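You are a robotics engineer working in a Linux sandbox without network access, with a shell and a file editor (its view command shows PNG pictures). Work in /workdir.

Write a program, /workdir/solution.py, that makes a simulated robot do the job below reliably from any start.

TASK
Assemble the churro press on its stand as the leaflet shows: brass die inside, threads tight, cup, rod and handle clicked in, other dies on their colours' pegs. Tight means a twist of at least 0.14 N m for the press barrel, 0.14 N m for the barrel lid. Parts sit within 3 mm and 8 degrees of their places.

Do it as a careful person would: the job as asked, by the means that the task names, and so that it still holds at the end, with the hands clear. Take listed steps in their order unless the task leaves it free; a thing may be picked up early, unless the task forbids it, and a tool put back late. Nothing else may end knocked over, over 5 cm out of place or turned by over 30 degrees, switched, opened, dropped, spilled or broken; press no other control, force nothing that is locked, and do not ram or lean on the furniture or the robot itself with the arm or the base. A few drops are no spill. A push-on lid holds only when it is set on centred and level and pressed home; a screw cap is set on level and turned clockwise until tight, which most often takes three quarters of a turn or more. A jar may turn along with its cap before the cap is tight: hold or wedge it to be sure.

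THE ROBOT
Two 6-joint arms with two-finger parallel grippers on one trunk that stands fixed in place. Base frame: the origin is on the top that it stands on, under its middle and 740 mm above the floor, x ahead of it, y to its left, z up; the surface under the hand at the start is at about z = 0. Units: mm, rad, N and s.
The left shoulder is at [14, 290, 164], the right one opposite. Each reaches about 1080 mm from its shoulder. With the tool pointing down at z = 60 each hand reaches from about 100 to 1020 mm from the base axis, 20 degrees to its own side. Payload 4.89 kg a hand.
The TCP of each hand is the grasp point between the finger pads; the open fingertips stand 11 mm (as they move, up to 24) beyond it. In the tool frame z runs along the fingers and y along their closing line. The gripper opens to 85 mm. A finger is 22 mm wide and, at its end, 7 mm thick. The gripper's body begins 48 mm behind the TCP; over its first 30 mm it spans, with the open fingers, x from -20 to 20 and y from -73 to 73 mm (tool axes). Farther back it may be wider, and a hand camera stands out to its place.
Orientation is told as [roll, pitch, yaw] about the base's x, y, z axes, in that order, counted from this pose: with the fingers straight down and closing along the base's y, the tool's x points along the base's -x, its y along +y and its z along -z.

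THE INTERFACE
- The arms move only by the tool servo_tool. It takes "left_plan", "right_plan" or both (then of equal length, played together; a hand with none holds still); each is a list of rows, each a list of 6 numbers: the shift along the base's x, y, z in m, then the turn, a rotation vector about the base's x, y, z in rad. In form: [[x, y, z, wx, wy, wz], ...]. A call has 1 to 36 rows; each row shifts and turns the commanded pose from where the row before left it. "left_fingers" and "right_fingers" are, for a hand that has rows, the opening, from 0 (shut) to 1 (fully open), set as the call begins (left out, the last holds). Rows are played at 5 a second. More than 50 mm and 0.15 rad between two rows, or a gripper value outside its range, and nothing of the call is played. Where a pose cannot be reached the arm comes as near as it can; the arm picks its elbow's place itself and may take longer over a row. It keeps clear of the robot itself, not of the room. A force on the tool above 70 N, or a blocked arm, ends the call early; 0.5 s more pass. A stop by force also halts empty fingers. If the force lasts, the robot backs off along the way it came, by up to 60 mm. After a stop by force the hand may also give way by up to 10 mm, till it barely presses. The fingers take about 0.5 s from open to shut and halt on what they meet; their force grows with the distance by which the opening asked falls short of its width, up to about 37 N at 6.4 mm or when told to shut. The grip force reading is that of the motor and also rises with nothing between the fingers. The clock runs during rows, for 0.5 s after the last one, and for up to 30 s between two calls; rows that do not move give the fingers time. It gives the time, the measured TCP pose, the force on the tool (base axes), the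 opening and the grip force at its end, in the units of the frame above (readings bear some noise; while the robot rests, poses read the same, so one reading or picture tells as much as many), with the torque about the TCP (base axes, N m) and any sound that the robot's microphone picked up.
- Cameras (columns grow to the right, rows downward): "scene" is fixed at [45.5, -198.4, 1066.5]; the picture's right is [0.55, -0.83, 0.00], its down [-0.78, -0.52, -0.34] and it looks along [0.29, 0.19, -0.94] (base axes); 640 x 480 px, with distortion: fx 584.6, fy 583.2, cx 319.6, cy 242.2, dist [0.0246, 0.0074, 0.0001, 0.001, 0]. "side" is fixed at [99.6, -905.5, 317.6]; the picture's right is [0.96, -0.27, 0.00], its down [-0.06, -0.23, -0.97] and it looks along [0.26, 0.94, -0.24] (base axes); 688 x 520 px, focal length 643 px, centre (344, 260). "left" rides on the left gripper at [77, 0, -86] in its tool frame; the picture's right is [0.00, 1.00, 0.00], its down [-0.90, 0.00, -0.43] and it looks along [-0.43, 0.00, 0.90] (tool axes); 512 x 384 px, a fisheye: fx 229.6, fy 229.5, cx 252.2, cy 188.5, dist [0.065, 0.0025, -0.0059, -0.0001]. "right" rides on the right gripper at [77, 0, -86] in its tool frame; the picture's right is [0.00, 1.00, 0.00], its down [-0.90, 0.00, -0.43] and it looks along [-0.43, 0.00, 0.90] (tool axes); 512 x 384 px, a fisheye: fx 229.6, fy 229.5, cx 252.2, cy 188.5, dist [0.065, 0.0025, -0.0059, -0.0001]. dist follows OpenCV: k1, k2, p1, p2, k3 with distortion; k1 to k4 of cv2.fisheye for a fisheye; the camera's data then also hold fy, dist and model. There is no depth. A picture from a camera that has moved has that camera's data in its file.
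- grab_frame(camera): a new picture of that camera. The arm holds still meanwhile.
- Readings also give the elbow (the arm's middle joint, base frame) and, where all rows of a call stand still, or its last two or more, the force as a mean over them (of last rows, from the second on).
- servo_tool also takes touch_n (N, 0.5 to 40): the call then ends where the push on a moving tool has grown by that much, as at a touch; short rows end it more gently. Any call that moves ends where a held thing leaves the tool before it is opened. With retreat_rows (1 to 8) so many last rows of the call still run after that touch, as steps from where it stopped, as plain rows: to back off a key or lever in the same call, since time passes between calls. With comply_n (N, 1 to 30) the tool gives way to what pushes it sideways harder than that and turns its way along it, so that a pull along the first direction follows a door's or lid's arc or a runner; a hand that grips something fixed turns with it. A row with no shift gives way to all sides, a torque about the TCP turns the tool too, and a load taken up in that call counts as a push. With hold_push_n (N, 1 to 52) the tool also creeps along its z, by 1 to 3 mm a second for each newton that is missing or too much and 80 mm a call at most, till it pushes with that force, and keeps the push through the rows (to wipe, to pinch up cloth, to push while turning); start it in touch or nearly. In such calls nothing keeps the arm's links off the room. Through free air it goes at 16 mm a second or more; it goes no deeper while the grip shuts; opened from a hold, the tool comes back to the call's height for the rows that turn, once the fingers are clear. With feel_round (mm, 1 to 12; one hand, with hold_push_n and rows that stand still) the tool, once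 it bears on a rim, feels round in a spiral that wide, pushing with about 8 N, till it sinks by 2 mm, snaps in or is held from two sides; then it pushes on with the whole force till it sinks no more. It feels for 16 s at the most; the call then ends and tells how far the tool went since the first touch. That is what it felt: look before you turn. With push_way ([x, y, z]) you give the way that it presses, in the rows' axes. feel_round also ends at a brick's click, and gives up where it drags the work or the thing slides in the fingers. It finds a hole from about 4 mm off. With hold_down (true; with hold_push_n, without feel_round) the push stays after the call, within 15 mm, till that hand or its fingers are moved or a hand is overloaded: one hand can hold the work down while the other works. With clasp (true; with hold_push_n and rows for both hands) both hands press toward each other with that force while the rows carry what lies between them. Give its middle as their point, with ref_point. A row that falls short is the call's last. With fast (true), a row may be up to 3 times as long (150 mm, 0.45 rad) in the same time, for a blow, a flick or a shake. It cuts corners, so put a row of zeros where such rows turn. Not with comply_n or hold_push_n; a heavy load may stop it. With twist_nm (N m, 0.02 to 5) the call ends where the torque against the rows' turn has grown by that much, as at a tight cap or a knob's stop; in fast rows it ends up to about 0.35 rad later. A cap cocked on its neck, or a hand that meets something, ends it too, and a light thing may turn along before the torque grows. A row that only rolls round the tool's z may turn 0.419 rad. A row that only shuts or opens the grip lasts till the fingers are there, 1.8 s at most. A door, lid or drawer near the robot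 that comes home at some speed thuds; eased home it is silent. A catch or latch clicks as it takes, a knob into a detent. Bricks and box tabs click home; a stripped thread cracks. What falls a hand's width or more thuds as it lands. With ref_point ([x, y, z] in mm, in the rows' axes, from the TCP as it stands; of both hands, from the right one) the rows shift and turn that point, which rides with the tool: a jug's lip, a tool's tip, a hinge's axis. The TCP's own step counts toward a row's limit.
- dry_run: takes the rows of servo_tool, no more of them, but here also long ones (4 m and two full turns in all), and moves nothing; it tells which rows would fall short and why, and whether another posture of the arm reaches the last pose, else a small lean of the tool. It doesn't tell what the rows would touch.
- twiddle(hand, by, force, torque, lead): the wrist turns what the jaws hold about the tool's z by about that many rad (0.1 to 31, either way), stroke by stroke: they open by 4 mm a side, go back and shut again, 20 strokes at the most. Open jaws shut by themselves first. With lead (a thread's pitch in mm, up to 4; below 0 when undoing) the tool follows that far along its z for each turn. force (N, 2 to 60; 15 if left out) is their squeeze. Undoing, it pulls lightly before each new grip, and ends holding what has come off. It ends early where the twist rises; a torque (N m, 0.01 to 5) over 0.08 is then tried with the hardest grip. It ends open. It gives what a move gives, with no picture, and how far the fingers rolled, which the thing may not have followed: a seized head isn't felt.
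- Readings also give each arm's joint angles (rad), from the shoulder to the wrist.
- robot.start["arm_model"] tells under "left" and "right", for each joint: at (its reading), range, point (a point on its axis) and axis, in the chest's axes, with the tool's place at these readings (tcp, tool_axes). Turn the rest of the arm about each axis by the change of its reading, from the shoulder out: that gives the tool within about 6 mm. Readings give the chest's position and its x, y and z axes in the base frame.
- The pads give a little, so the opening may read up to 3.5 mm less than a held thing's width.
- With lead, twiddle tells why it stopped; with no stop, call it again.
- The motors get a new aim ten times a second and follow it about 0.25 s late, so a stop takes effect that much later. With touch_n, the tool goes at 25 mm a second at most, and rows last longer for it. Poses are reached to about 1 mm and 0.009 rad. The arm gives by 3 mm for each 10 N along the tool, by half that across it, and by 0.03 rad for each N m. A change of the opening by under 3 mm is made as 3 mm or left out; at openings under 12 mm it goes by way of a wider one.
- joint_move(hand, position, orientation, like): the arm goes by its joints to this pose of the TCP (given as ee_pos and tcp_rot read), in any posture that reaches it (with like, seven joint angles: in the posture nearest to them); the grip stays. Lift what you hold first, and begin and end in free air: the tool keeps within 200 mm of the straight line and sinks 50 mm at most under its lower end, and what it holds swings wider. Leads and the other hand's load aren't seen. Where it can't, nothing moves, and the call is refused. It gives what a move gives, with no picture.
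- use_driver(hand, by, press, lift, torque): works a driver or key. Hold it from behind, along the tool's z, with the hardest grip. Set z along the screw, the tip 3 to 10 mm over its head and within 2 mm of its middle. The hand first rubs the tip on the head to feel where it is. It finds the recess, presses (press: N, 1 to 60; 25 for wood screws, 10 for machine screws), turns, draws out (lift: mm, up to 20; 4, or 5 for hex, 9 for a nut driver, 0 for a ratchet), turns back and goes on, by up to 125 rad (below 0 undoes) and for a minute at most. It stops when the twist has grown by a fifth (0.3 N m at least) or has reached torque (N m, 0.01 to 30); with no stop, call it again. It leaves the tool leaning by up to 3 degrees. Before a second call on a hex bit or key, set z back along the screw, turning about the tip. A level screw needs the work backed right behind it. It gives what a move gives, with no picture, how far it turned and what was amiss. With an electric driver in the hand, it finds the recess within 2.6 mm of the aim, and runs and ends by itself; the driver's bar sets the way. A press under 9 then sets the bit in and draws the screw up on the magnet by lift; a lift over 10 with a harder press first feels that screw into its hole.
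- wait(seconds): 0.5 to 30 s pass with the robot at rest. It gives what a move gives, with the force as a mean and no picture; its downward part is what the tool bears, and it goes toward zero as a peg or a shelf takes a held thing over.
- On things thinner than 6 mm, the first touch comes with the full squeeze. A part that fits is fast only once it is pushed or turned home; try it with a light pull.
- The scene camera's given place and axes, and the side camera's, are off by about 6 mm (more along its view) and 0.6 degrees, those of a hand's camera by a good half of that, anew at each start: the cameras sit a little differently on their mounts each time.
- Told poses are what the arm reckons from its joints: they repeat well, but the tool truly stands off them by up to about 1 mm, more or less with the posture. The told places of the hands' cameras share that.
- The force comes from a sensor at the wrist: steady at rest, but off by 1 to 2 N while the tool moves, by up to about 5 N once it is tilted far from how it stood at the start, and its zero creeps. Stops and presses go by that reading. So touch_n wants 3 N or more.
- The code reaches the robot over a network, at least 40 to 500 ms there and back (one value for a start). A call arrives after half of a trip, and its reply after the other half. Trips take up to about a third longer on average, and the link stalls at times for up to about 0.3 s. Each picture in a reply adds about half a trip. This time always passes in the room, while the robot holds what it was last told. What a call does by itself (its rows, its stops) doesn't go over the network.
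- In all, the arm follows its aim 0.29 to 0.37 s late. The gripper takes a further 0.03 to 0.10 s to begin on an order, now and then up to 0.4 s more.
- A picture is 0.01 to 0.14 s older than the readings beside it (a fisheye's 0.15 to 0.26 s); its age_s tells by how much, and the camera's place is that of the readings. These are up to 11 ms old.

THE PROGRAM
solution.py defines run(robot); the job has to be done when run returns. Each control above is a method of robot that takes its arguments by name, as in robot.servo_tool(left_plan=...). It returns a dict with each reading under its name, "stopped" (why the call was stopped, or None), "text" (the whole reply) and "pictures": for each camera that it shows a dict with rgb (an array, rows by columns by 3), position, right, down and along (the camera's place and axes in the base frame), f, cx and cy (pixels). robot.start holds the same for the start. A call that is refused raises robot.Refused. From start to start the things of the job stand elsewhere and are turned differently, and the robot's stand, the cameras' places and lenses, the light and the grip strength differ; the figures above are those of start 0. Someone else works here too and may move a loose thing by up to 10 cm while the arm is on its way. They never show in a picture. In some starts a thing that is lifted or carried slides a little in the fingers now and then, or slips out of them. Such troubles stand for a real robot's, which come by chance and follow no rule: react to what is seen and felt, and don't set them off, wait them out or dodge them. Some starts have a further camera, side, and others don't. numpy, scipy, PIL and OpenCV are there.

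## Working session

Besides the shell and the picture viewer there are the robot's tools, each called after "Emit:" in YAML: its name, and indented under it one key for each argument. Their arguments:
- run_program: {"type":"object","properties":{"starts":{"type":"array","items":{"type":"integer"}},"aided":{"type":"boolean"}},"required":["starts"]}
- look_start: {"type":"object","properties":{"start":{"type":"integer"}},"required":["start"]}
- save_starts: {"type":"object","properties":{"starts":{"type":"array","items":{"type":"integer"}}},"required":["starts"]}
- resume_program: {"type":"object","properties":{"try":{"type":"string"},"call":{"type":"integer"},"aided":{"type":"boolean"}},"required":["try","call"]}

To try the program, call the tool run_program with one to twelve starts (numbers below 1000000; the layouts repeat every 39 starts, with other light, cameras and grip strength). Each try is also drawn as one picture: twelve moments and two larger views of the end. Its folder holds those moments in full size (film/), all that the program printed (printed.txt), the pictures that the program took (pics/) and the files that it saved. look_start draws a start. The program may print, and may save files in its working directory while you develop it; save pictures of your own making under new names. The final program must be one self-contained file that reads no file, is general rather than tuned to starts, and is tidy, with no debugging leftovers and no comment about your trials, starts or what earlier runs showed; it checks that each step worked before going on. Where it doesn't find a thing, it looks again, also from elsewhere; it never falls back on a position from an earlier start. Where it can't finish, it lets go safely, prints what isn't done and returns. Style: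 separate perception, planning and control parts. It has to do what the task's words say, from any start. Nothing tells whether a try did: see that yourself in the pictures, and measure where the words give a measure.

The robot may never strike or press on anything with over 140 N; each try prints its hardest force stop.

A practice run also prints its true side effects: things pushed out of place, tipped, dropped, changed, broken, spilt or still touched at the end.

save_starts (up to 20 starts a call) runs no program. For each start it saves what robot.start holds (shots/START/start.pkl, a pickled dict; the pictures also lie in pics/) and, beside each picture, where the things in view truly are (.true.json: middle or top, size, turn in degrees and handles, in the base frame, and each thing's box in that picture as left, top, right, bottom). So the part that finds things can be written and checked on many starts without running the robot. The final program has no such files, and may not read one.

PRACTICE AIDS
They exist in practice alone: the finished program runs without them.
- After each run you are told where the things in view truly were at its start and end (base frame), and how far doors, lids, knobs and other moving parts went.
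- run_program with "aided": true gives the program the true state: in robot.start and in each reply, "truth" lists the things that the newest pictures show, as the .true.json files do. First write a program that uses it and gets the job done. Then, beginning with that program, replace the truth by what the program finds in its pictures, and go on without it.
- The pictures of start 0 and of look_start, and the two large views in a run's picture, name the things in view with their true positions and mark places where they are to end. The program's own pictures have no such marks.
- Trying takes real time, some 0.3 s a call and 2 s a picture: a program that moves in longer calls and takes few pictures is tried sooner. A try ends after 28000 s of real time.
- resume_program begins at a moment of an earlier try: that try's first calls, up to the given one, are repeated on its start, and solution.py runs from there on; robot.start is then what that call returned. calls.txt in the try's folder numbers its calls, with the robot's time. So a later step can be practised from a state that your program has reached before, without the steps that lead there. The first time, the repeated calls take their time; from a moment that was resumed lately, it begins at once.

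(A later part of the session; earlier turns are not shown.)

```bash
cd /workdir; ls; ls src tools runs; cat src/a_geometry.py src/a_shapes.py
```

```text
pics
runs
shots
solution.py
src
start0
tools
view
runs:
003_start0
004_start0
005_start2
006_start0
007_start0
008_start0
009_start0
010_start0
011_start0
012_start0
013_start0
014_start0
015_start0

src:
a_geometry.py
a_shapes.py
b_camera.py

tools:
base0.py
cam.py
lib.py
mont.py
t1.py
t2.py
t3.py
t4.py
truth.py
x_ctl.py
xb.sh
"""Assembles the churro press on its stand, in the order of the leaflet.

The file has five parts: geometry (poses and shapes), perception (cameras,
detection, model fitting), planning (kinematics, clearance, grasps), control
(arm motions and contact skills) and the job itself.  Lengths are in mm.
"""
import itertools

import cv2
import numpy as np
from scipy import ndimage
from scipy.spatial.transform import Rotation

# ============================================================================
# Geometry
# ============================================================================

X, Y, Z = np.eye(3)
TOOL_DOWN = np.diag([-1.0, 1.0, -1.0])


def turn(vector):
    return cv2.Rodrigues(np.asarray(vector, float))[0]


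def turn_vector(matrix):
    return Rotation.from_matrix(matrix).as_rotvec()


def pose(position=(0, 0, 0), rotation=None):
    matrix = np.eye(4)
    matrix[:3, 3] = position
    if rotation is not None:
        matrix[:3, :3] = rotation
    return matrix


def spin(angle):
    return pose(rotation=turn(Z * angle))


def shifted(frame, shift):
    return pose(frame[:3, 3] + shift, frame[:3, :3])


def invert(frame):
    return pose(-frame[:3, :3].T @ frame[:3, 3], frame[:3, :3].T)


def apply(frame, points):
    return np.asarray(points) @ frame[:3, :3].T + frame[:3, 3]


def norm(vector):
    return float(np.linalg.norm(vector))


def unit(vectors):
    return vectors / (np.linalg.norm(vectors, axis=-1, keepdims=True) + 1e-12)


def wrap(angle, period=2 * np.pi):
    return (angle + period / 2) % period - period / 2


def heading(angle):
    return np.array([np.cos(angle), np.sin(angle), 0.0])


def bearing(vector):
    return float(np.arctan2(vector[1], vector[0]))


def angle_between(a, b):
    return float(np.arctan2(norm(np.cross(a, b)), np.dot(a, b)))


def swing(a, b):
    """The shortest rotation that takes direction a to direction b."""
    axis = np.cross(a, b)
    if norm(axis) < 1e-9:
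        axis = np.cross(a, X if abs(a[0]) < 0.9 else Y)
    return turn(unit(axis) * angle_between(a, b))


def tool_rotation(yaw, pitch=0.0):
    """Fingers down; a positive pitch raises the hand camera."""
    return turn(Z * yaw) @ turn(Y * pitch) @ TOOL_DOWN


class Prism:
    """An upright rounded rectangle, hollow if it has a wall thickness."""

    def __init__(self, half, corner, bottom, top, wall=None, centre=(0, 0), colour=None):
        self.half, self.corner = np.array(half, float), corner
        self.bottom, self.top, self.wall = bottom, top, wall
        self.centre, self.colour = np.array(centre, float), colour
        self.low = np.append(self.centre - self.half, bottom)
        self.high = np.append(self.centre + self.half, top)

    def distance(self, points):
        q = np.abs(points[..., :2] - self.centre) - self.half + self.corner
        side = (np.hypot(np.maximum(q[..., 0], 0), np.maximum(q[..., 1], 0))
                + np.minimum(np.maximum(q[..., 0], q[..., 1]), 0) - self.corner)
        if self.wall:
            side = np.maximum(side, -side - self.wall)
        face = np.maximum(self.bottom - points[..., 2], points[..., 2] - self.top)
        return (np.hypot(np.maximum(side, 0), np.maximum(face, 0))
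                + np.minimum(np.maximum(side, face), 0))

    def contour(self, inset, spacing):
        """Evenly spaced points of the outline, with their outward normals."""
        radius = max(self.corner - inset, 0.2)
        core = self.half - inset - radius
        points, normals = [], []
        for quarter, sign in enumerate(((1, 1), (-1, 1), (-1, -1), (1, -1))):
            start = quarter * np.pi / 2
            out = heading(start)[:2]
            length = 2 * core[1 - quarter % 2]
            count = int(round(length / spacing))
            back = (np.arange(count) + 0.5) / max(count, 1) * length
            points.append(core * sign + radius * out + back[:, None] * [out[1], -out[0]])
            normals.append(np.tile(out, (count, 1)))
            count = int(round(radius * np.pi / 2 / spacing))
            angles = start + (np.arange(count) + 0.5) / max(count, 1) * np.pi / 2
            arc = np.column_stack([np.cos(angles), np.sin(angles)])
            points.append(core * sign + radius * arc)
            normals.append(arc)
        return np.vstack(points) + self.centre, np.vstack(normals)

    def edges(self, eye, spacing):
        """Points and tangents of the rims and of the silhouette seen from eye."""
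        points, tangents = [], []
        spacing = min(spacing, self.half.min() / 2.5)
        for inset in (0, self.wall) if self.wall else (0,):
            flat, normals = self.contour(inset, spacing)
            for height in (self.bottom, self.top):
                points.append(np.column_stack([flat, np.full(len(flat), height)]))
                tangents.append(np.column_stack([-normals[:, 1], normals[:, 0], 0 * flat[:, 0]]))
        count = max(int((self.top - self.bottom) / spacing), 1)
        heights = self.bottom + (np.arange(count) + 0.5) / count * (self.top - self.bottom)
        for flat in self.grazing_points(eye[:2]):
            points.append(np.column_stack([np.tile(flat, (count, 1)), heights]))
            tangents.append(np.tile(Z, (count, 1)))
        return np.vstack(points), np.vstack(tangents)

    def grazing_points(self, eye):
        if self.distance(np.append(eye, self.top)) < 3 or np.all(np.abs(eye - self.centre) < self.half):
            return []
        found = []
        for sign in itertools.product((-1, 1), repeat=2):
            hub = self.centre + (self.half - self.corner) * sign
            spread = np.arccos(min(self.corner / norm(eye - hub), 1))
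            found += [hub + self.corner * heading(bearing(eye - hub) + s * spread)[:2] for s in (-1, 1)]
        sides = [wrap(bearing(p - eye) - bearing(self.centre - eye)) for p in found]
        return [found[int(np.argmin(sides))], found[int(np.argmax(sides))]]

    def blocks(self, points, eye, margin):
        """Which of the points does this prism, grown by margin, hide from eye?"""
        way = eye - points
        way = np.where(np.abs(way) < 1e-9, 1e-9, way)
        near, far = (self.low - margin - points) / way, (self.high + margin - points) / way
        enter = np.maximum(np.minimum(near, far).max(axis=1), 0)
        leave = np.minimum(np.maximum(near, far).min(axis=1), 1)
        hit = np.flatnonzero(enter < leave)
        steps = enter[hit, None] + (leave - enter)[hit, None] * np.linspace(0.01, 0.99, 24)
        samples = points[hit, None] + steps[..., None] * way[hit, None]
        hidden = np.zeros(len(points), bool)
        hidden[hit] = (self.distance(samples) < margin).any(axis=1)
        return hidden


def tube(outer, inner, bottom, top, centre=(0, 0), colour=None):
    return Prism((outer, outer), outer, bottom, top, outer - inner if inner else None, centre, colour)


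def box(x_range, y_range, z_range, corner=1.0):
    low, high = np.transpose([sorted(x_range), sorted(y_range)])
    return Prism((high - low) / 2, corner, min(z_range), max(z_range), centre=(high + low) / 2)


class Shape:
    """A union of prisms; z = 0 is the foot of the thing and z is its axis."""

    def __init__(self, *prisms):
        self.prisms = prisms
        self.height = max(p.top for p in prisms)
        self.radius = max(p.half.max() for p in prisms)

    def distance(self, points):
        return np.min([p.distance(points) for p in self.prisms], axis=0)

    def blocks(self, points, eye, margin):
        return np.any([p.blocks(points, eye, margin) for p in self.prisms], axis=0)

    def edges(self, eye, spacing):
        parts = [p.edges(eye, spacing) for p in self.prisms]
        points, tangents = (np.vstack(column) for column in zip(*parts))
        seen = ~self.blocks(points, eye, -0.15)
        return points[seen], tangents[seen]


SLAB_TOP, PEG_TOP = 18.0, 38.0
PEGS = {"red": (-72, 35), "blue": (72, 35), "green": (-72, -35), "black": (72, -35)}
STAND = Shape(Prism((102.5, 67.5), 12, 0, SLAB_TOP), Prism((24.5, 24.5), 0.3, SLAB_TOP, 28, 3),
              *[tube(5, 0, SLAB_TOP, PEG_TOP - 1.5, centre, name) for name, centre in PEGS.items()])


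def tip_reach(opening):
    """How far the fingertips stand beyond the TCP."""
    return np.sqrt(57.5 ** 2 - (opening / 2 - 5.5) ** 2) - 33.0


def gripper_bodies(tool, opening):
    """Pads, finger links and palm as (shape, pose) pairs."""
    tip, gap = tip_reach(opening), opening / 2
    bodies = [(Shape(box((-37, 37), (-42, 42), (-142, -62), 25)), tool)]
    for side in (-1, 1):
        pad = box((-11, 11), (side * gap, side * (gap + 7)), (tip - 37, tip))
        joint = box((-19, 19), (side * (gap + 1), side * (gap + 32)), (tip - 57, tip - 37))
        bodies.append((Shape(pad, joint), tool))
        root, end = np.array([0, side * 13.2, -77.5]), np.array([0, side * (gap + 7.5), tip - 44.5])
        link = box((-19.5, 19.5), (-6, 6), (0, 57.5))
        bodies.append((Shape(link), tool @ pose(root, swing(Z, end - root))))
    return bodies
```

```bash
cd /workdir; cat src/b_camera.py; cat tools/lib.py tools/x_ctl.py tools/xb.sh tools/truth.py tools/mont.py
```

```text
# ============================================================================
# Perception
# ============================================================================

class View:
    """One picture with its lens and the camera's pose in the base frame."""

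    def __init__(self, picture, correction=None, hand=()):
        axes = np.column_stack([picture[k] for k in ("right", "down", "along")])
        self.told = pose(picture["position"], Rotation.from_matrix(axes).as_matrix())
        self.pose = self.told if correction is None else self.told @ correction
        self.hand = list(hand)
        self.focal = np.array([picture["f"], picture.get("fy", picture["f"])])
        self.centre = np.array([picture["cx"], picture["cy"]])
        self.dist = np.array(picture.get("dist", np.zeros(5)), float)
        self.fisheye = picture.get("model") == "fisheye"
        self.rgb = np.asarray(picture["rgb"], np.float32)
        self.size = np.array(self.rgb.shape[1::-1])

    @property
    def eye(self):
        return self.pose[:3, 3]

    def project(self, points, camera=None):
        camera = self.pose if camera is None else camera
        local = (np.asarray(points, float) - camera[:3, 3]) @ camera[:3, :3]
        radius = np.hypot(local[..., 0], local[..., 1]) + 1e-9
        angle = np.arctan2(radius, local[..., 2])
        k = self.dist
        if self.fisheye:
            r = np.minimum(angle, 1.6)
            bent = r * np.polyval([k[3], k[2], k[1], k[0], 1], r * r)
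        else:
            r = np.tan(np.minimum(angle, 1.2))
            bent = r * np.polyval([k[4], k[1], k[0], 1], r * r)
        return self.centre + self.focal * local[..., :2] * (bent / radius)[..., None]

    def in_picture(self, pixels, border=4):
        inside = np.all((pixels > border) & (pixels < self.size - 1 - border), axis=-1)
        if self.fisheye:
            inside &= np.linalg.norm(pixels - self.centre, axis=-1) < 0.49 * self.size[0] - border
        return inside

    def sees(self, points, obstacles=(), margin=1.5):
        seen = self.in_picture(self.project(points))
        for shape, frame in itertools.chain(self.hand, obstacles):
            back = invert(frame)
            seen[seen] = ~shape.blocks(apply(back, points[seen]), apply(back, self.eye), margin)
        return seen

    def sample(self, pixels, image=None):
        image = self.rgb if image is None else image
        flat = np.asarray(pixels, np.float32).reshape(-1, 2)
        padded = np.resize(flat, (len(flat) // 1024 + 1, 1024, 2))
        values = cv2.remap(image, padded, None, cv2.INTER_LINEAR, borderMode=cv2.BORDER_REPLICATE)
        return values.reshape(-1, *image.shape[2:])[:len(flat)].reshape(pixels.shape[:-1] + image.shape[2:])


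def visible_edges(view, shape, frame, obstacles=(), spacing=3.0):
    """The model's edge points that this view shows, with pixels and pixel normals."""
    eye = apply(invert(frame), view.eye)
    points, tangents = shape.edges(eye, spacing * norm(eye) / view.focal[0])
    seen = view.sees(apply(frame, points), obstacles)
    points, tangents = points[seen], tangents[seen]
    pixels = view.project(apply(frame, points))
    along = unit(view.project(apply(frame, points + 0.2 * tangents)) - pixels)
    return points, pixels, along[:, ::-1] * [1, -1]


def find_edges(view, pixels, normals, reach):
    """For each pixel the nearest strong colour step along its normal: offset and strength."""
    offsets = np.arange(-reach - 2, reach + 2.01, 0.5)
    line = pixels[:, None] + offsets[:, None] * normals[:, None]
    along = normals[:, None, ::-1] * [1, -1]
    profile = sum(view.sample(line + step * along) for step in (-1.0, 0.0, 1.0)) / 3
    slope = 2 * np.linalg.norm(ndimage.gaussian_filter1d(profile, 1.2, axis=1, order=1, mode="nearest"), axis=2)
    peak = np.zeros(slope.shape, bool)
    peak[:, 3:-3] = (slope[:, 3:-3] >= slope[:, 2:-4]) & (slope[:, 3:-3] > slope[:, 4:-2])
    merit = peak * np.sqrt(slope) * np.exp(-0.5 * (offsets / (0.8 * reach)) ** 2)
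    best = np.clip(merit.argmax(axis=1), 1, len(offsets) - 2)
    rows = np.arange(len(best))
    before, top, after = (slope[rows, best + step] for step in (-1, 0, 1))
    fine = np.clip(0.5 * (before - after) / np.minimum(before - 2 * top + after, -1e-6), -1, 1)
    return offsets[best] + 0.5 * fine, top * peak[rows, best]


class Fit:
    """Moves a shape, and if asked the camera, till its edges meet those in the views.

    place(x) gives the shape's pose and mount(x) the camera's correction for the
    unknowns x, which start at zero and have the standard deviations spread.
    """

    def __init__(self, views, shape, place, spread, reaches, obstacles=(), mount=None):
        self.views, self.shape, self.place, self.mount = views, shape, place, mount
        spread = np.array(spread, float)
        self.x = np.zeros(len(spread))
        self.support, self.count, self.sigma = 0.0, 0, spread
        for reach in reaches:
            matches = self.match(reach, obstacles)
            if sum(len(m[1]) for m in matches) < 12:
                break
            self.solve(matches, spread, max(0.35, 0.3 * reach))
        self.pose = place(self.x)

    def camera(self, view, x):
        return view.told @ self.mount(x) if self.mount else view.pose

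    def match(self, reach, obstacles):
        matches = []
        for view in self.views:
            view.pose = self.camera(view, self.x)
            points, pixels, normals = visible_edges(view, self.shape, self.place(self.x), obstacles)
            if len(points):
                offset, strength = find_edges(view, pixels, normals, reach)
                weight = np.clip((strength - 3) / 15, 0, 1)
                matches.append((view, points, pixels + offset[:, None] * normals, normals, weight))
        return matches

    def misses(self, matches, x):
        frame = self.place(x)
        return np.concatenate([((view.project(apply(frame, points), self.camera(view, x)) - goal) * normals).sum(axis=1)
                               for view, points, goal, normals, _ in matches])

    def solve(self, matches, spread, scale):
        trust = np.concatenate([m[4] for m in matches])
        miss = self.misses(matches, self.x)
        slopes = np.column_stack([(self.misses(matches, self.x + 1e-3 * step) - miss) / 1e-3
                                  for step in np.diag(spread)])
        change = np.zeros(len(spread))
        for _ in range(8):
            weight = trust / (1 + ((miss + slopes @ change) / scale) ** 2) ** 1.5
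            normal = slopes.T @ (weight[:, None] * slopes) + np.eye(len(spread))
            change = -np.linalg.solve(normal, slopes.T @ (weight * miss) + self.x / spread)
        self.x = self.x + change * spread
        self.sigma = np.sqrt(np.diag(np.linalg.inv(normal))) * spread
        self.count = len(miss)
        self.support = float(np.mean((np.abs(miss + slopes @ change) < 0.8) * np.minimum(2 * trust, 1)))
import sys,glob,pickle,os
sys.path.insert(0,'/workdir/tools')
for _f in sorted(glob.glob('/workdir/src/*.py')):
    exec(compile(open(_f).read(),_f,'exec'))
from mont import mont
np.set_printoptions(precision=2,suppress=True,linewidth=200)
def overlay(view,items,zoom=3,pad=12,obstacles=()):
    P=[visible_edges(view,s,f,obstacles,spacing=3)[1] for s,f in items]
    allp=np.vstack(P)
    if not len(allp): return np.zeros((50,50,3),np.uint8)
    lo=np.maximum(allp.min(0)-pad,0).astype(int); hi=(allp.max(0)+pad).astype(int)
    im=view.rgb[lo[1]:hi[1],lo[0]:hi[0],::-1].astype(np.uint8)
    if zoom>20: zoom=zoom/max(im.shape[:2])
    im=cv2.resize(im,None,fx=zoom,fy=zoom,interpolation=cv2.INTER_CUBIC)
    for k,p in enumerate(P):
        for q in p:
            c=((q-lo+.5)*zoom-.5)*16
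            cv2.circle(im,(int(c[0]),int(c[1])),14,[(255,0,255),(0,255,0),(255,255,0)][k%3],-1,cv2.LINE_AA,4)
    return im
def exact_score(views,shape,frame,obst=()):
    tot=0;n=0
    for v in views:
        pts,px,nr=visible_edges(v,shape,frame,obst,spacing=1.5)
        if not len(px): continue
        a=nr[:,::-1]*[1,-1]
        g=sum(v.sample(px+0.6*nr+k*a)-v.sample(px-0.6*nr+k*a) for k in(-1,0,1))/3
        s=np.linalg.norm(g,axis=1); tot+=np.sqrt(s).sum(); n+=len(s)
    return tot/max(n,1)
def fit_dims(views,make,dims,frame,free,spread=(1,1,1,.02,.02,1e-4),rounds=3,span=2.0,obst=()):
    for it in range(rounds):
        f0=frame
        f=Fit(views,make(**dims),lambda x: f0@pose(x[:3],turn(x[3:])),spread,[4,2,1.5] if it==0 else [1.5,1.5],obst); frame=f.pose
        for k in free:
            c=dims[k]+np.linspace(-1,1,17)*span/(it+1)
            s=[exact_score(views,make(**{**dims,k:v}),frame,obst) for v in c]
            dims[k]=round(float(c[int(np.argmax(ndimage.gaussian_filter1d(s,1,mode='nearest')))]),2)
    print(dims,frame[:3,3],'support',round(f.support,2))
    return make(**dims),frame

import pickle
class Link:
    def __init__(s,robot): s.robot=robot; s.r=dict(robot.start)
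    def call(s,name,**a):
        r=getattr(s.robot,name)(**a); s.r.pop("heard",None); s.r.update(r); return r
class XArm:
    def __init__(s,link,side): s.l=link; s.side=side; s.fix=np.eye(4)
    def get(s,k): return s.l.r[s.side+'_'+k]
    @property
    def pose(s): return pose(s.get('ee_pos'),Rotation.from_euler('xyz',s.get('tcp_rot')).as_matrix()@TOOL_DOWN)
    @property
    def p(s): return s.pose[:3,3]
    def rows(s,rows,fingers=None,**kw):
        for i in range(0,len(rows),36):
            a={s.side+'_plan':[[float(v) for v in r] for r in rows[i:i+36]]}
            if fingers is not None: a[s.side+'_fingers']=float(fingers)
            r=s.l.call('servo_tool',**a,**kw)
            if r['stopped']: break
        return r
    def go(s,p=None,R=None,step=40,rstep=0.14,hold=0,**kw):
        P=s.pose
        p=P[:3,3] if p is None else np.array(p,float); R=P[:3,:3] if R is None else R
        d=p-P[:3,3]; w=turn_vector(R@P[:3,:3].T)
        n=max(1,int(np.ceil(max(norm(d)/step,norm(w)/rstep))))
        return s.rows([list(d/n/1000)+list(w/n)]*n+[[0.]*6]*hold,**kw)
    def exact(s,p,R):
        s.go(p,R,hold=1)
        for _ in range(3):
            if norm(s.p-p)<0.2 and norm(turn_vector(R@s.pose[:3,:3].T))<0.003: break
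            s.go(p,R,hold=1)
    def over(s,p,R,z=220):
        if s.p[2]<z: s.go([s.p[0],s.p[1],z])
        s.go([p[0],p[1],max(z,p[2])],R); return s.go(p,R,hold=2)
    def grip(s,w,n=4): return s.rows([[0]*6]*n,fingers=w/85)
    def state(s,tag=''):
        print(tag,s.side,'p',np.round(s.p,1),'rot',s.get('tcp_rot'),'F',s.get('contact_force'),'T',s.get('wrist_torque'),'w',s.get('grip_width'),s.get('gripper_force'),'|',s.l.r['stopped'],{k:v for k,v in s.l.r.items() if 'sound' in k or 'heard' in k})
    def pic(s,name=None):
        r=s.l.robot.grab_frame(camera=s.side); p=dict(r['pictures'][s.side])
        p['tool']=s.pose; p['truth']=r.get('truth'); p['w']=s.get('grip_width'); p['fix']=s.fix
        s.l.truth={t['name']:t for t in r.get('truth') or []}
        if name: pickle.dump(p,open(name+'.pkl','wb'))
        return p
    def calibrate(s,c,yaw0):
        pics=[]
        for k,(yaw,pitch,z,off) in enumerate(((0,0,130,25),(1.5,0.35,110,50),(0,-0.35,130,-10),(-1.5,0,130,25))):
            p=[c[0]+off*np.cos(yaw),c[1]+off*np.sin(yaw),z]
            if k==0: s.over(p,tool_rotation(yaw,pitch))
            s.go(p,tool_rotation(yaw,pitch),hold=3); pics.append(s.pic(f'{s.side}_cal{k}'))
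        place=lambda x: pose(np.array([c[0],c[1],0])+x[:3],turn(Z*(yaw0+x[3])))
        mount=lambda x: pose(x[4:7],turn(x[7:10]))
        f=Fit([View(p) for p in pics],STAND,place,[5,5,2,.05,4,4,4,.01,.01,.01],[12,8,5,3,2,1.5,1.5],mount=mount)
        s.fix=mount(f.x); s.stand=f.pose
        print(s.side,'cal',np.round(f.x,3),f.support)
def save(L,R): pickle.dump({a.side:(a.fix,a.stand) for a in (L,R)},open('cal.pkl','wb'))
def load(L,R,run='006_start0'):
    d=pickle.load(open(f'/workdir/runs/{run}/cal.pkl','rb'))
    for a in (L,R): a.fix,a.stand=d[a.side]
np.set_printoptions(precision=2,suppress=True,linewidth=200)
def extra(r):
    known=('left_','right_','chest','clock','truth','pictures','text','stopped','left joints','right joints')
    return {k:v for k,v in r.items() if not k.startswith(known)}, [t for t in r['text'].split('\n') if not t.startswith(known)]
def tru(A,*names):
    A.pic()
    for n in names:
        t=A.l.truth.get(n); print('   truth',n,t and (t['centre'],t['yaw'],t['tilt'],t['foot_top_z']))
def locate(A,shape,guess,spread=(3,3,.01),obst=(),reaches=(6,4,2,1.5),name=None):
    v=View(A.pic(name),A.fix,gripper_bodies(A.pose,A.get('grip_width')))
    f=Fit([v],shape,lambda x: shifted(guess,x[:3]),spread,reaches,obst)
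    print('   located',f.pose[:3,3],round(f.support,2),f.count); return f.pose
def held(A,shape,G,name=None):
    v=View(A.pic(name),A.fix,gripper_bodies(A.pose,A.get('grip_width')))
    F=A.pose@G
    f=Fit([v],shape,lambda x: F@pose(x[:3],turn([x[3],x[4],0])),[2,2,1,.02,.02],(4,3,2,1.5))
    print('   held',f.x[:3],np.degrees(f.x[3:]),round(f.support,2),f.count); return invert(A.pose)@f.pose
PISTON=Shape(tube(21,0,0,14),tube(9.5,5,14,26))
ROD=Shape(tube(4.2,0,0,12),tube(8.3,0,12,15),tube(6,0,15,125),tube(4.2,0,125,135))
LID=Shape(tube(29.5,6.75,11,17),tube(29.5,26,0,11))
RING=Shape(tube(12.8,6.6,0,16))
HANDLE=Shape(Prism((55,12),8,0,22))
BARREL=Shape(tube(28.7,25.5,0,14),tube(25.3,22,14,100),tube(25.3,22,100,110))
def screw(A,name):
    tot=0
    for stroke in range(4):
        z=A.p[2]
        A.grip(72); q=A.get('joint angles')[6]*(1 if A.side=='left' else -1); n=int((2.9-q)/0.4)
        A.go([A.p[0],A.p[1],z]); A.rows([[0,0,0,0,0,0.4]]*n); A.grip(0); A.state('regrip')
        while A.get('joint angles')[6]*(1 if A.side=='left' else -1)>-1.6:
            r=A.rows([[0,0,0,0,0,-0.14]]*10,hold_push_n=4,twist_nm=0.2); tot+=1.4
            print(round(tot,1),A.p,A.get('contact_force'),A.get('wrist_torque'),r['stopped'],r.get('heard'))
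            if r['stopped']: break
        tru(A,name)
        if r['stopped']: break
    for k in range(10):
        r=A.rows([[0,0,0,0,0,-0.01]]*1+[[0]*6]*2)
        print(A.get('tcp_rot'),A.get('wrist_torque'),r['stopped'],r.get('heard'))
        if A.get('wrist_torque')[2]>0.35: break
#!/bin/bash
cd /workdir; cat src/a_geometry.py src/a_shapes.py src/b_camera.py tools/x_ctl.py > solution.py; cat >> solution.py
import json,glob,sys
def load(s):
    T={}
    for f in sorted(glob.glob(f'/workdir/shots/{s}/pics/000_*.true.json')):
        for t in json.load(open(f))['things']:
            T.setdefault(t['name'],t)
    return T
if __name__=='__main__':
    names=set()
    A={s:load(s) for s in range(29)}
    for s in A: names|=set(A[s])
    for n in sorted(names):
        print('==',n, sum(n in A[s] for s in A))
        if n.endswith('die') or n in ('marble stand','piston','buffer ring','nozzle cup','press barrel','piston rod','barrel lid','cross handle','churro press leaflet','churro press board'):
            print('; '.join(f"{s}:{[int(v) for v in A[s][n]['centre']]} y{int(A[s][n]['yaw'])}"+(f" t{A[s][n]['tilt']}" if A[s][n]['tilt'] else '') for s in A if n in A[s]))
            print(set(tuple(A[s][n]['size']) for s in A if n in A[s]))
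import pickle,cv2,numpy as np,sys
def mont(ims,cols,out,labels=None):
    h=max(i.shape[0] for i in ims); w=max(i.shape[1] for i in ims)
    rows=(len(ims)+cols-1)//cols
    M=np.zeros((rows*h,cols*w,3),np.uint8)
    for k,i in enumerate(ims):
        y,x=k//cols*h,k%cols*w
        M[y:y+i.shape[0],x:x+i.shape[1]]=i
        if labels: cv2.putText(M,str(labels[k]),(x+3,y+15),0,0.5,(255,0,255),1,cv2.LINE_AA)
    cv2.imwrite(out,M,[cv2.IMWRITE_JPEG_QUALITY,92])
```

View /workdir/start0/pics/000_scene.png

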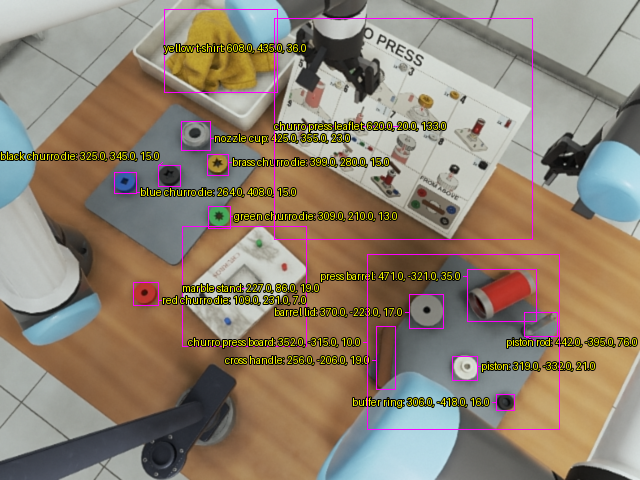

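```bash
cd /workdir; cat solution.py | tail -40; tail -3 runs/015_start0/calls.txt; ls runs/015_start0 runs/015_start0/film; cat shots/0/pics/000_scene.true.json | head -c 3500
```

```text
    print('   held',f.x[:3],np.degrees(f.x[3:]),round(f.support,2),f.count); return invert(A.pose)@f.pose
PISTON=Shape(tube(21,0,0,14),tube(9.5,5,14,26))
ROD=Shape(tube(4.2,0,0,12),tube(8.3,0,12,15),tube(6,0,15,125),tube(4.2,0,125,135))
LID=Shape(tube(29.5,6.75,11,17),tube(29.5,26,0,11))
RING=Shape(tube(12.8,6.6,0,16))
HANDLE=Shape(Prism((55,12),8,0,22))
BARREL=Shape(tube(28.7,25.5,0,14),tube(25.3,22,14,100),tube(25.3,22,100,110))
def screw(A,name):
    tot=0
    for stroke in range(4):
        z=A.p[2]
        A.grip(72); q=A.get('joint angles')[6]*(1 if A.side=='left' else -1); n=int((2.9-q)/0.4)
        A.go([A.p[0],A.p[1],z]); A.rows([[0,0,0,0,0,0.4]]*n); A.grip(0); A.state('regrip')
        while A.get('joint angles')[6]*(1 if A.side=='left' else -1)>-1.6:
            r=A.rows([[0,0,0,0,0,-0.14]]*10,hold_push_n=4,twist_nm=0.2); tot+=1.4
            print(round(tot,1),A.p,A.get('contact_force'),A.get('wrist_torque'),r['stopped'],r.get('heard'))
            if r['stopped']: break
        tru(A,name)
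        if r['stopped']: break
    for k in range(10):
        r=A.rows([[0,0,0,0,0,-0.01]]*1+[[0]*6]*2)
        print(A.get('tcp_rot'),A.get('wrist_torque'),r['stopped'],r.get('heard'))
        if A.get('wrist_torque')[2]>0.35: break
def run(robot):
    l=Link(robot); L=XArm(l,'left'); R=XArm(l,'right'); load(L,R,'012_start0')
    c=R.stand[:3,3]*[1,1,0]; Rt=tool_rotation(0.6); R0=tool_rotation(0)
    R.rows([[0,0,.009,0,0,0]]); R.grip(80); R.go(c+[0,0,250],Rt,hold=2)
    Q=locate(R,ROD,pose(c+[0,0,71]),obst=[(BARREL,pose(c+[0,0,39]))],name='rodin'); tru(R,'piston rod')
    R.over([380,-223,100],R0,260); P=locate(R,LID,pose([371,-223,8]))
    R.exact(P[:3,3]+[0,0,23],R0); R.grip(0); R.state('shut'); G=invert(R.pose)@P
    R.go(R.p+[0,0,60],hold=2); G=held(R,LID,G,'lidheld')
    T=pose(Q[:3,3]*[1,1,0]+[0,0,210],turn(Z*0.6))@invert(G)
    R.over(T[:3,3],T[:3,:3],260); R.exact(T[:3,3],T[:3,:3]); R.pic('lidhover'); R.state('hover'); tru(R,'barrel lid','piston rod')
    r=R.rows([[0,0,-.003,0,0,0]]*30,touch_n=4); R.state('touch'); tru(R,'barrel lid')
    for k in range(3):
        if (R.pose@G)[2,3]<147: break
        r=R.rows([[0]*6]*3,hold_push_n=6,feel_round=3); R.state('felt'); print(extra(r)); tru(R,'barrel lid')
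    R.pic('lidon')
    screw(R,'barrel lid')
    R.grip(80); R.go(c+[0,0,250],Rt,hold=2); R.pic('liddone'); tru(R,'barrel lid','piston rod','press barrel','marble stand')
538 707.0 s servo_tool
539 707.1 s grab_frame
540 707.2 s grab_frame
runs/015_start0:
calls.txt
film
film.png
liddone.pkl
lidheld.pkl
lidhover.pkl
lidon.pkl
pics
printed.txt
rodin.pkl
solution.py

runs/015_start0/film:
00_591s.png
01_591s.png
02_623s.png
03_623s.png
04_623s.png
05_656s.png
06_656s.png
07_691s.png
08_691s.png
09_691s.png
10_707s.png
11_707s.png
{"time_s": 0.0, "things": [{"name": "marble stand", "centre": [227.0, 86.0, 19.0], "size": [205.0, 135.0, 38.0], "yaw": 170.0, "tilt": 0, "foot_top_z": [0.0, 38.0], "box": [182, 226, 306, 346]}, {"name": "red churro die", "centre": [109.0, 231.0, 7.0], "size": [41.0, 40.0, 14.0], "yaw": 157.0, "tilt": 0, "foot_top_z": [0.0, 14.0], "box": [133, 282, 158, 305]}, {"name": "green churro die", "centre": [309.0, 210.0, 13.0], "size": [41.0, 40.0, 14.0], "yaw": 81.0, "tilt": 19, "foot_top_z": [-1.0, 27.0], "box": [208, 206, 230, 228]}, {"name": "blue churro die", "centre": [264.0, 408.0, 15.0], "size": [41.0, 40.0, 14.0], "yaw": -167.0, "tilt": 0, "foot_top_z": [8.0, 22.0], "box": [114, 172, 136, 193]}, {"name": "black churro die", "centre": [325.0, 345.0, 15.0], "size": [41.0, 40.0, 14.0], "yaw": -90.0, "tilt": 0, "foot_top_z": [8.0, 22.0], "box": [158, 165, 180, 186]}, {"name": "brass churro die", "centre": [399.0, 280.0, 15.0], "size": [41.0, 40.0, 14.0], "yaw": 47.0, "tilt": 0, "foot_top_z": [8.0, 22.0], "box": [207, 154, 228, 175]}, {"name": "piston", "centre": [319.0, -332.0, 21.0], "size": [42.0, 42.0, 26.0], "yaw": -38.0, "tilt": 0, "foot_top_z": [8.0, 34.0], "box": [452, 356, 477, 380]}, {"name": "buffer ring", "centre": [306.0, -418.0, 16.0], "size":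 [26.0, 25.0, 16.0], "yaw": -173.0, "tilt": 0, "foot_top_z": [8.0, 24.0], "box": [496, 394, 514, 410]}, {"name": "nozzle cup", "centre": [425.0, 355.0, 23.0], "size": [58.0, 58.0, 30.0], "yaw": -90.0, "tilt": 0, "foot_top_z": [8.0, 38.0], "box": [181, 121, 210, 150]}, {"name": "press barrel", "centre": [471.0, -321.0, 35.0], "size": [58.0, 58.0, 110.0], "yaw": -29.0, "tilt": 93, "foot_top_z": [3.0, 67.0], "box": [467, 269, 536, 321]}, {"name": "piston rod", "centre": [442.0, -395.0, 76.0], "size": [17.0, 17.0, 135.0], "yaw": -93.0, "tilt": 0, "foot_top_z": [8.0, 143.0], "box": [524, 312, 557, 336]}, {"name": "barrel lid", "centre": [370.0, -223.0, 17.0], "size": [59.0, 59.0, 17.0], "yaw": -81.0, "tilt": 0, "foot_top_z": [8.0, 25.0], "box": [409, 294, 443, 328]}, {"name": "cross handle", "centre": [256.0, -206.0, 19.0], "size": [110.0, 24.0, 22.0], "yaw": 26.0, "tilt": 0, "foot_top_z": [8.0, 30.0], "box": [376, 326, 395, 389]}, {"name": "churro press leaflet", "centre": [620.0, 20.0, 133.0], "size": [420.0, 193.0, 265.0], "yaw": -90.0, "tilt": 0, "foot_top_z": [0.0, 265.0], "box": [274, 18, 532, 239]}, {"name": "churro press board", "centre": [352.0, -315.0, 10.0], "size": [235.0, 290.0, 19.0], "yaw": -93.0, "tilt": 0, "foot_top_z": [0.0, 19.0], "box": [367, 254, 559, 429]}, {"name": "yellow t-shirt", "centre": [608.0, 435.0, 36.0], "corners": [[507.0, 486.0, 8.0], [655.0, 317.0, 13.0], [707.0, 400.0, 6.0], [537.0, 534.0, 8.0]], "top_z": 115.0, "own_corners": [[529.0, 430.0, 5.0], [601.0, 439.0, 5.0], [657.0, 336.0, 5.0], [553.0, 511.0, 5.0]], "lies_open": 0.2, "neck": [692.0, 413.0, 9.0], "box": [164, 9, 277, 92]}]}
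```

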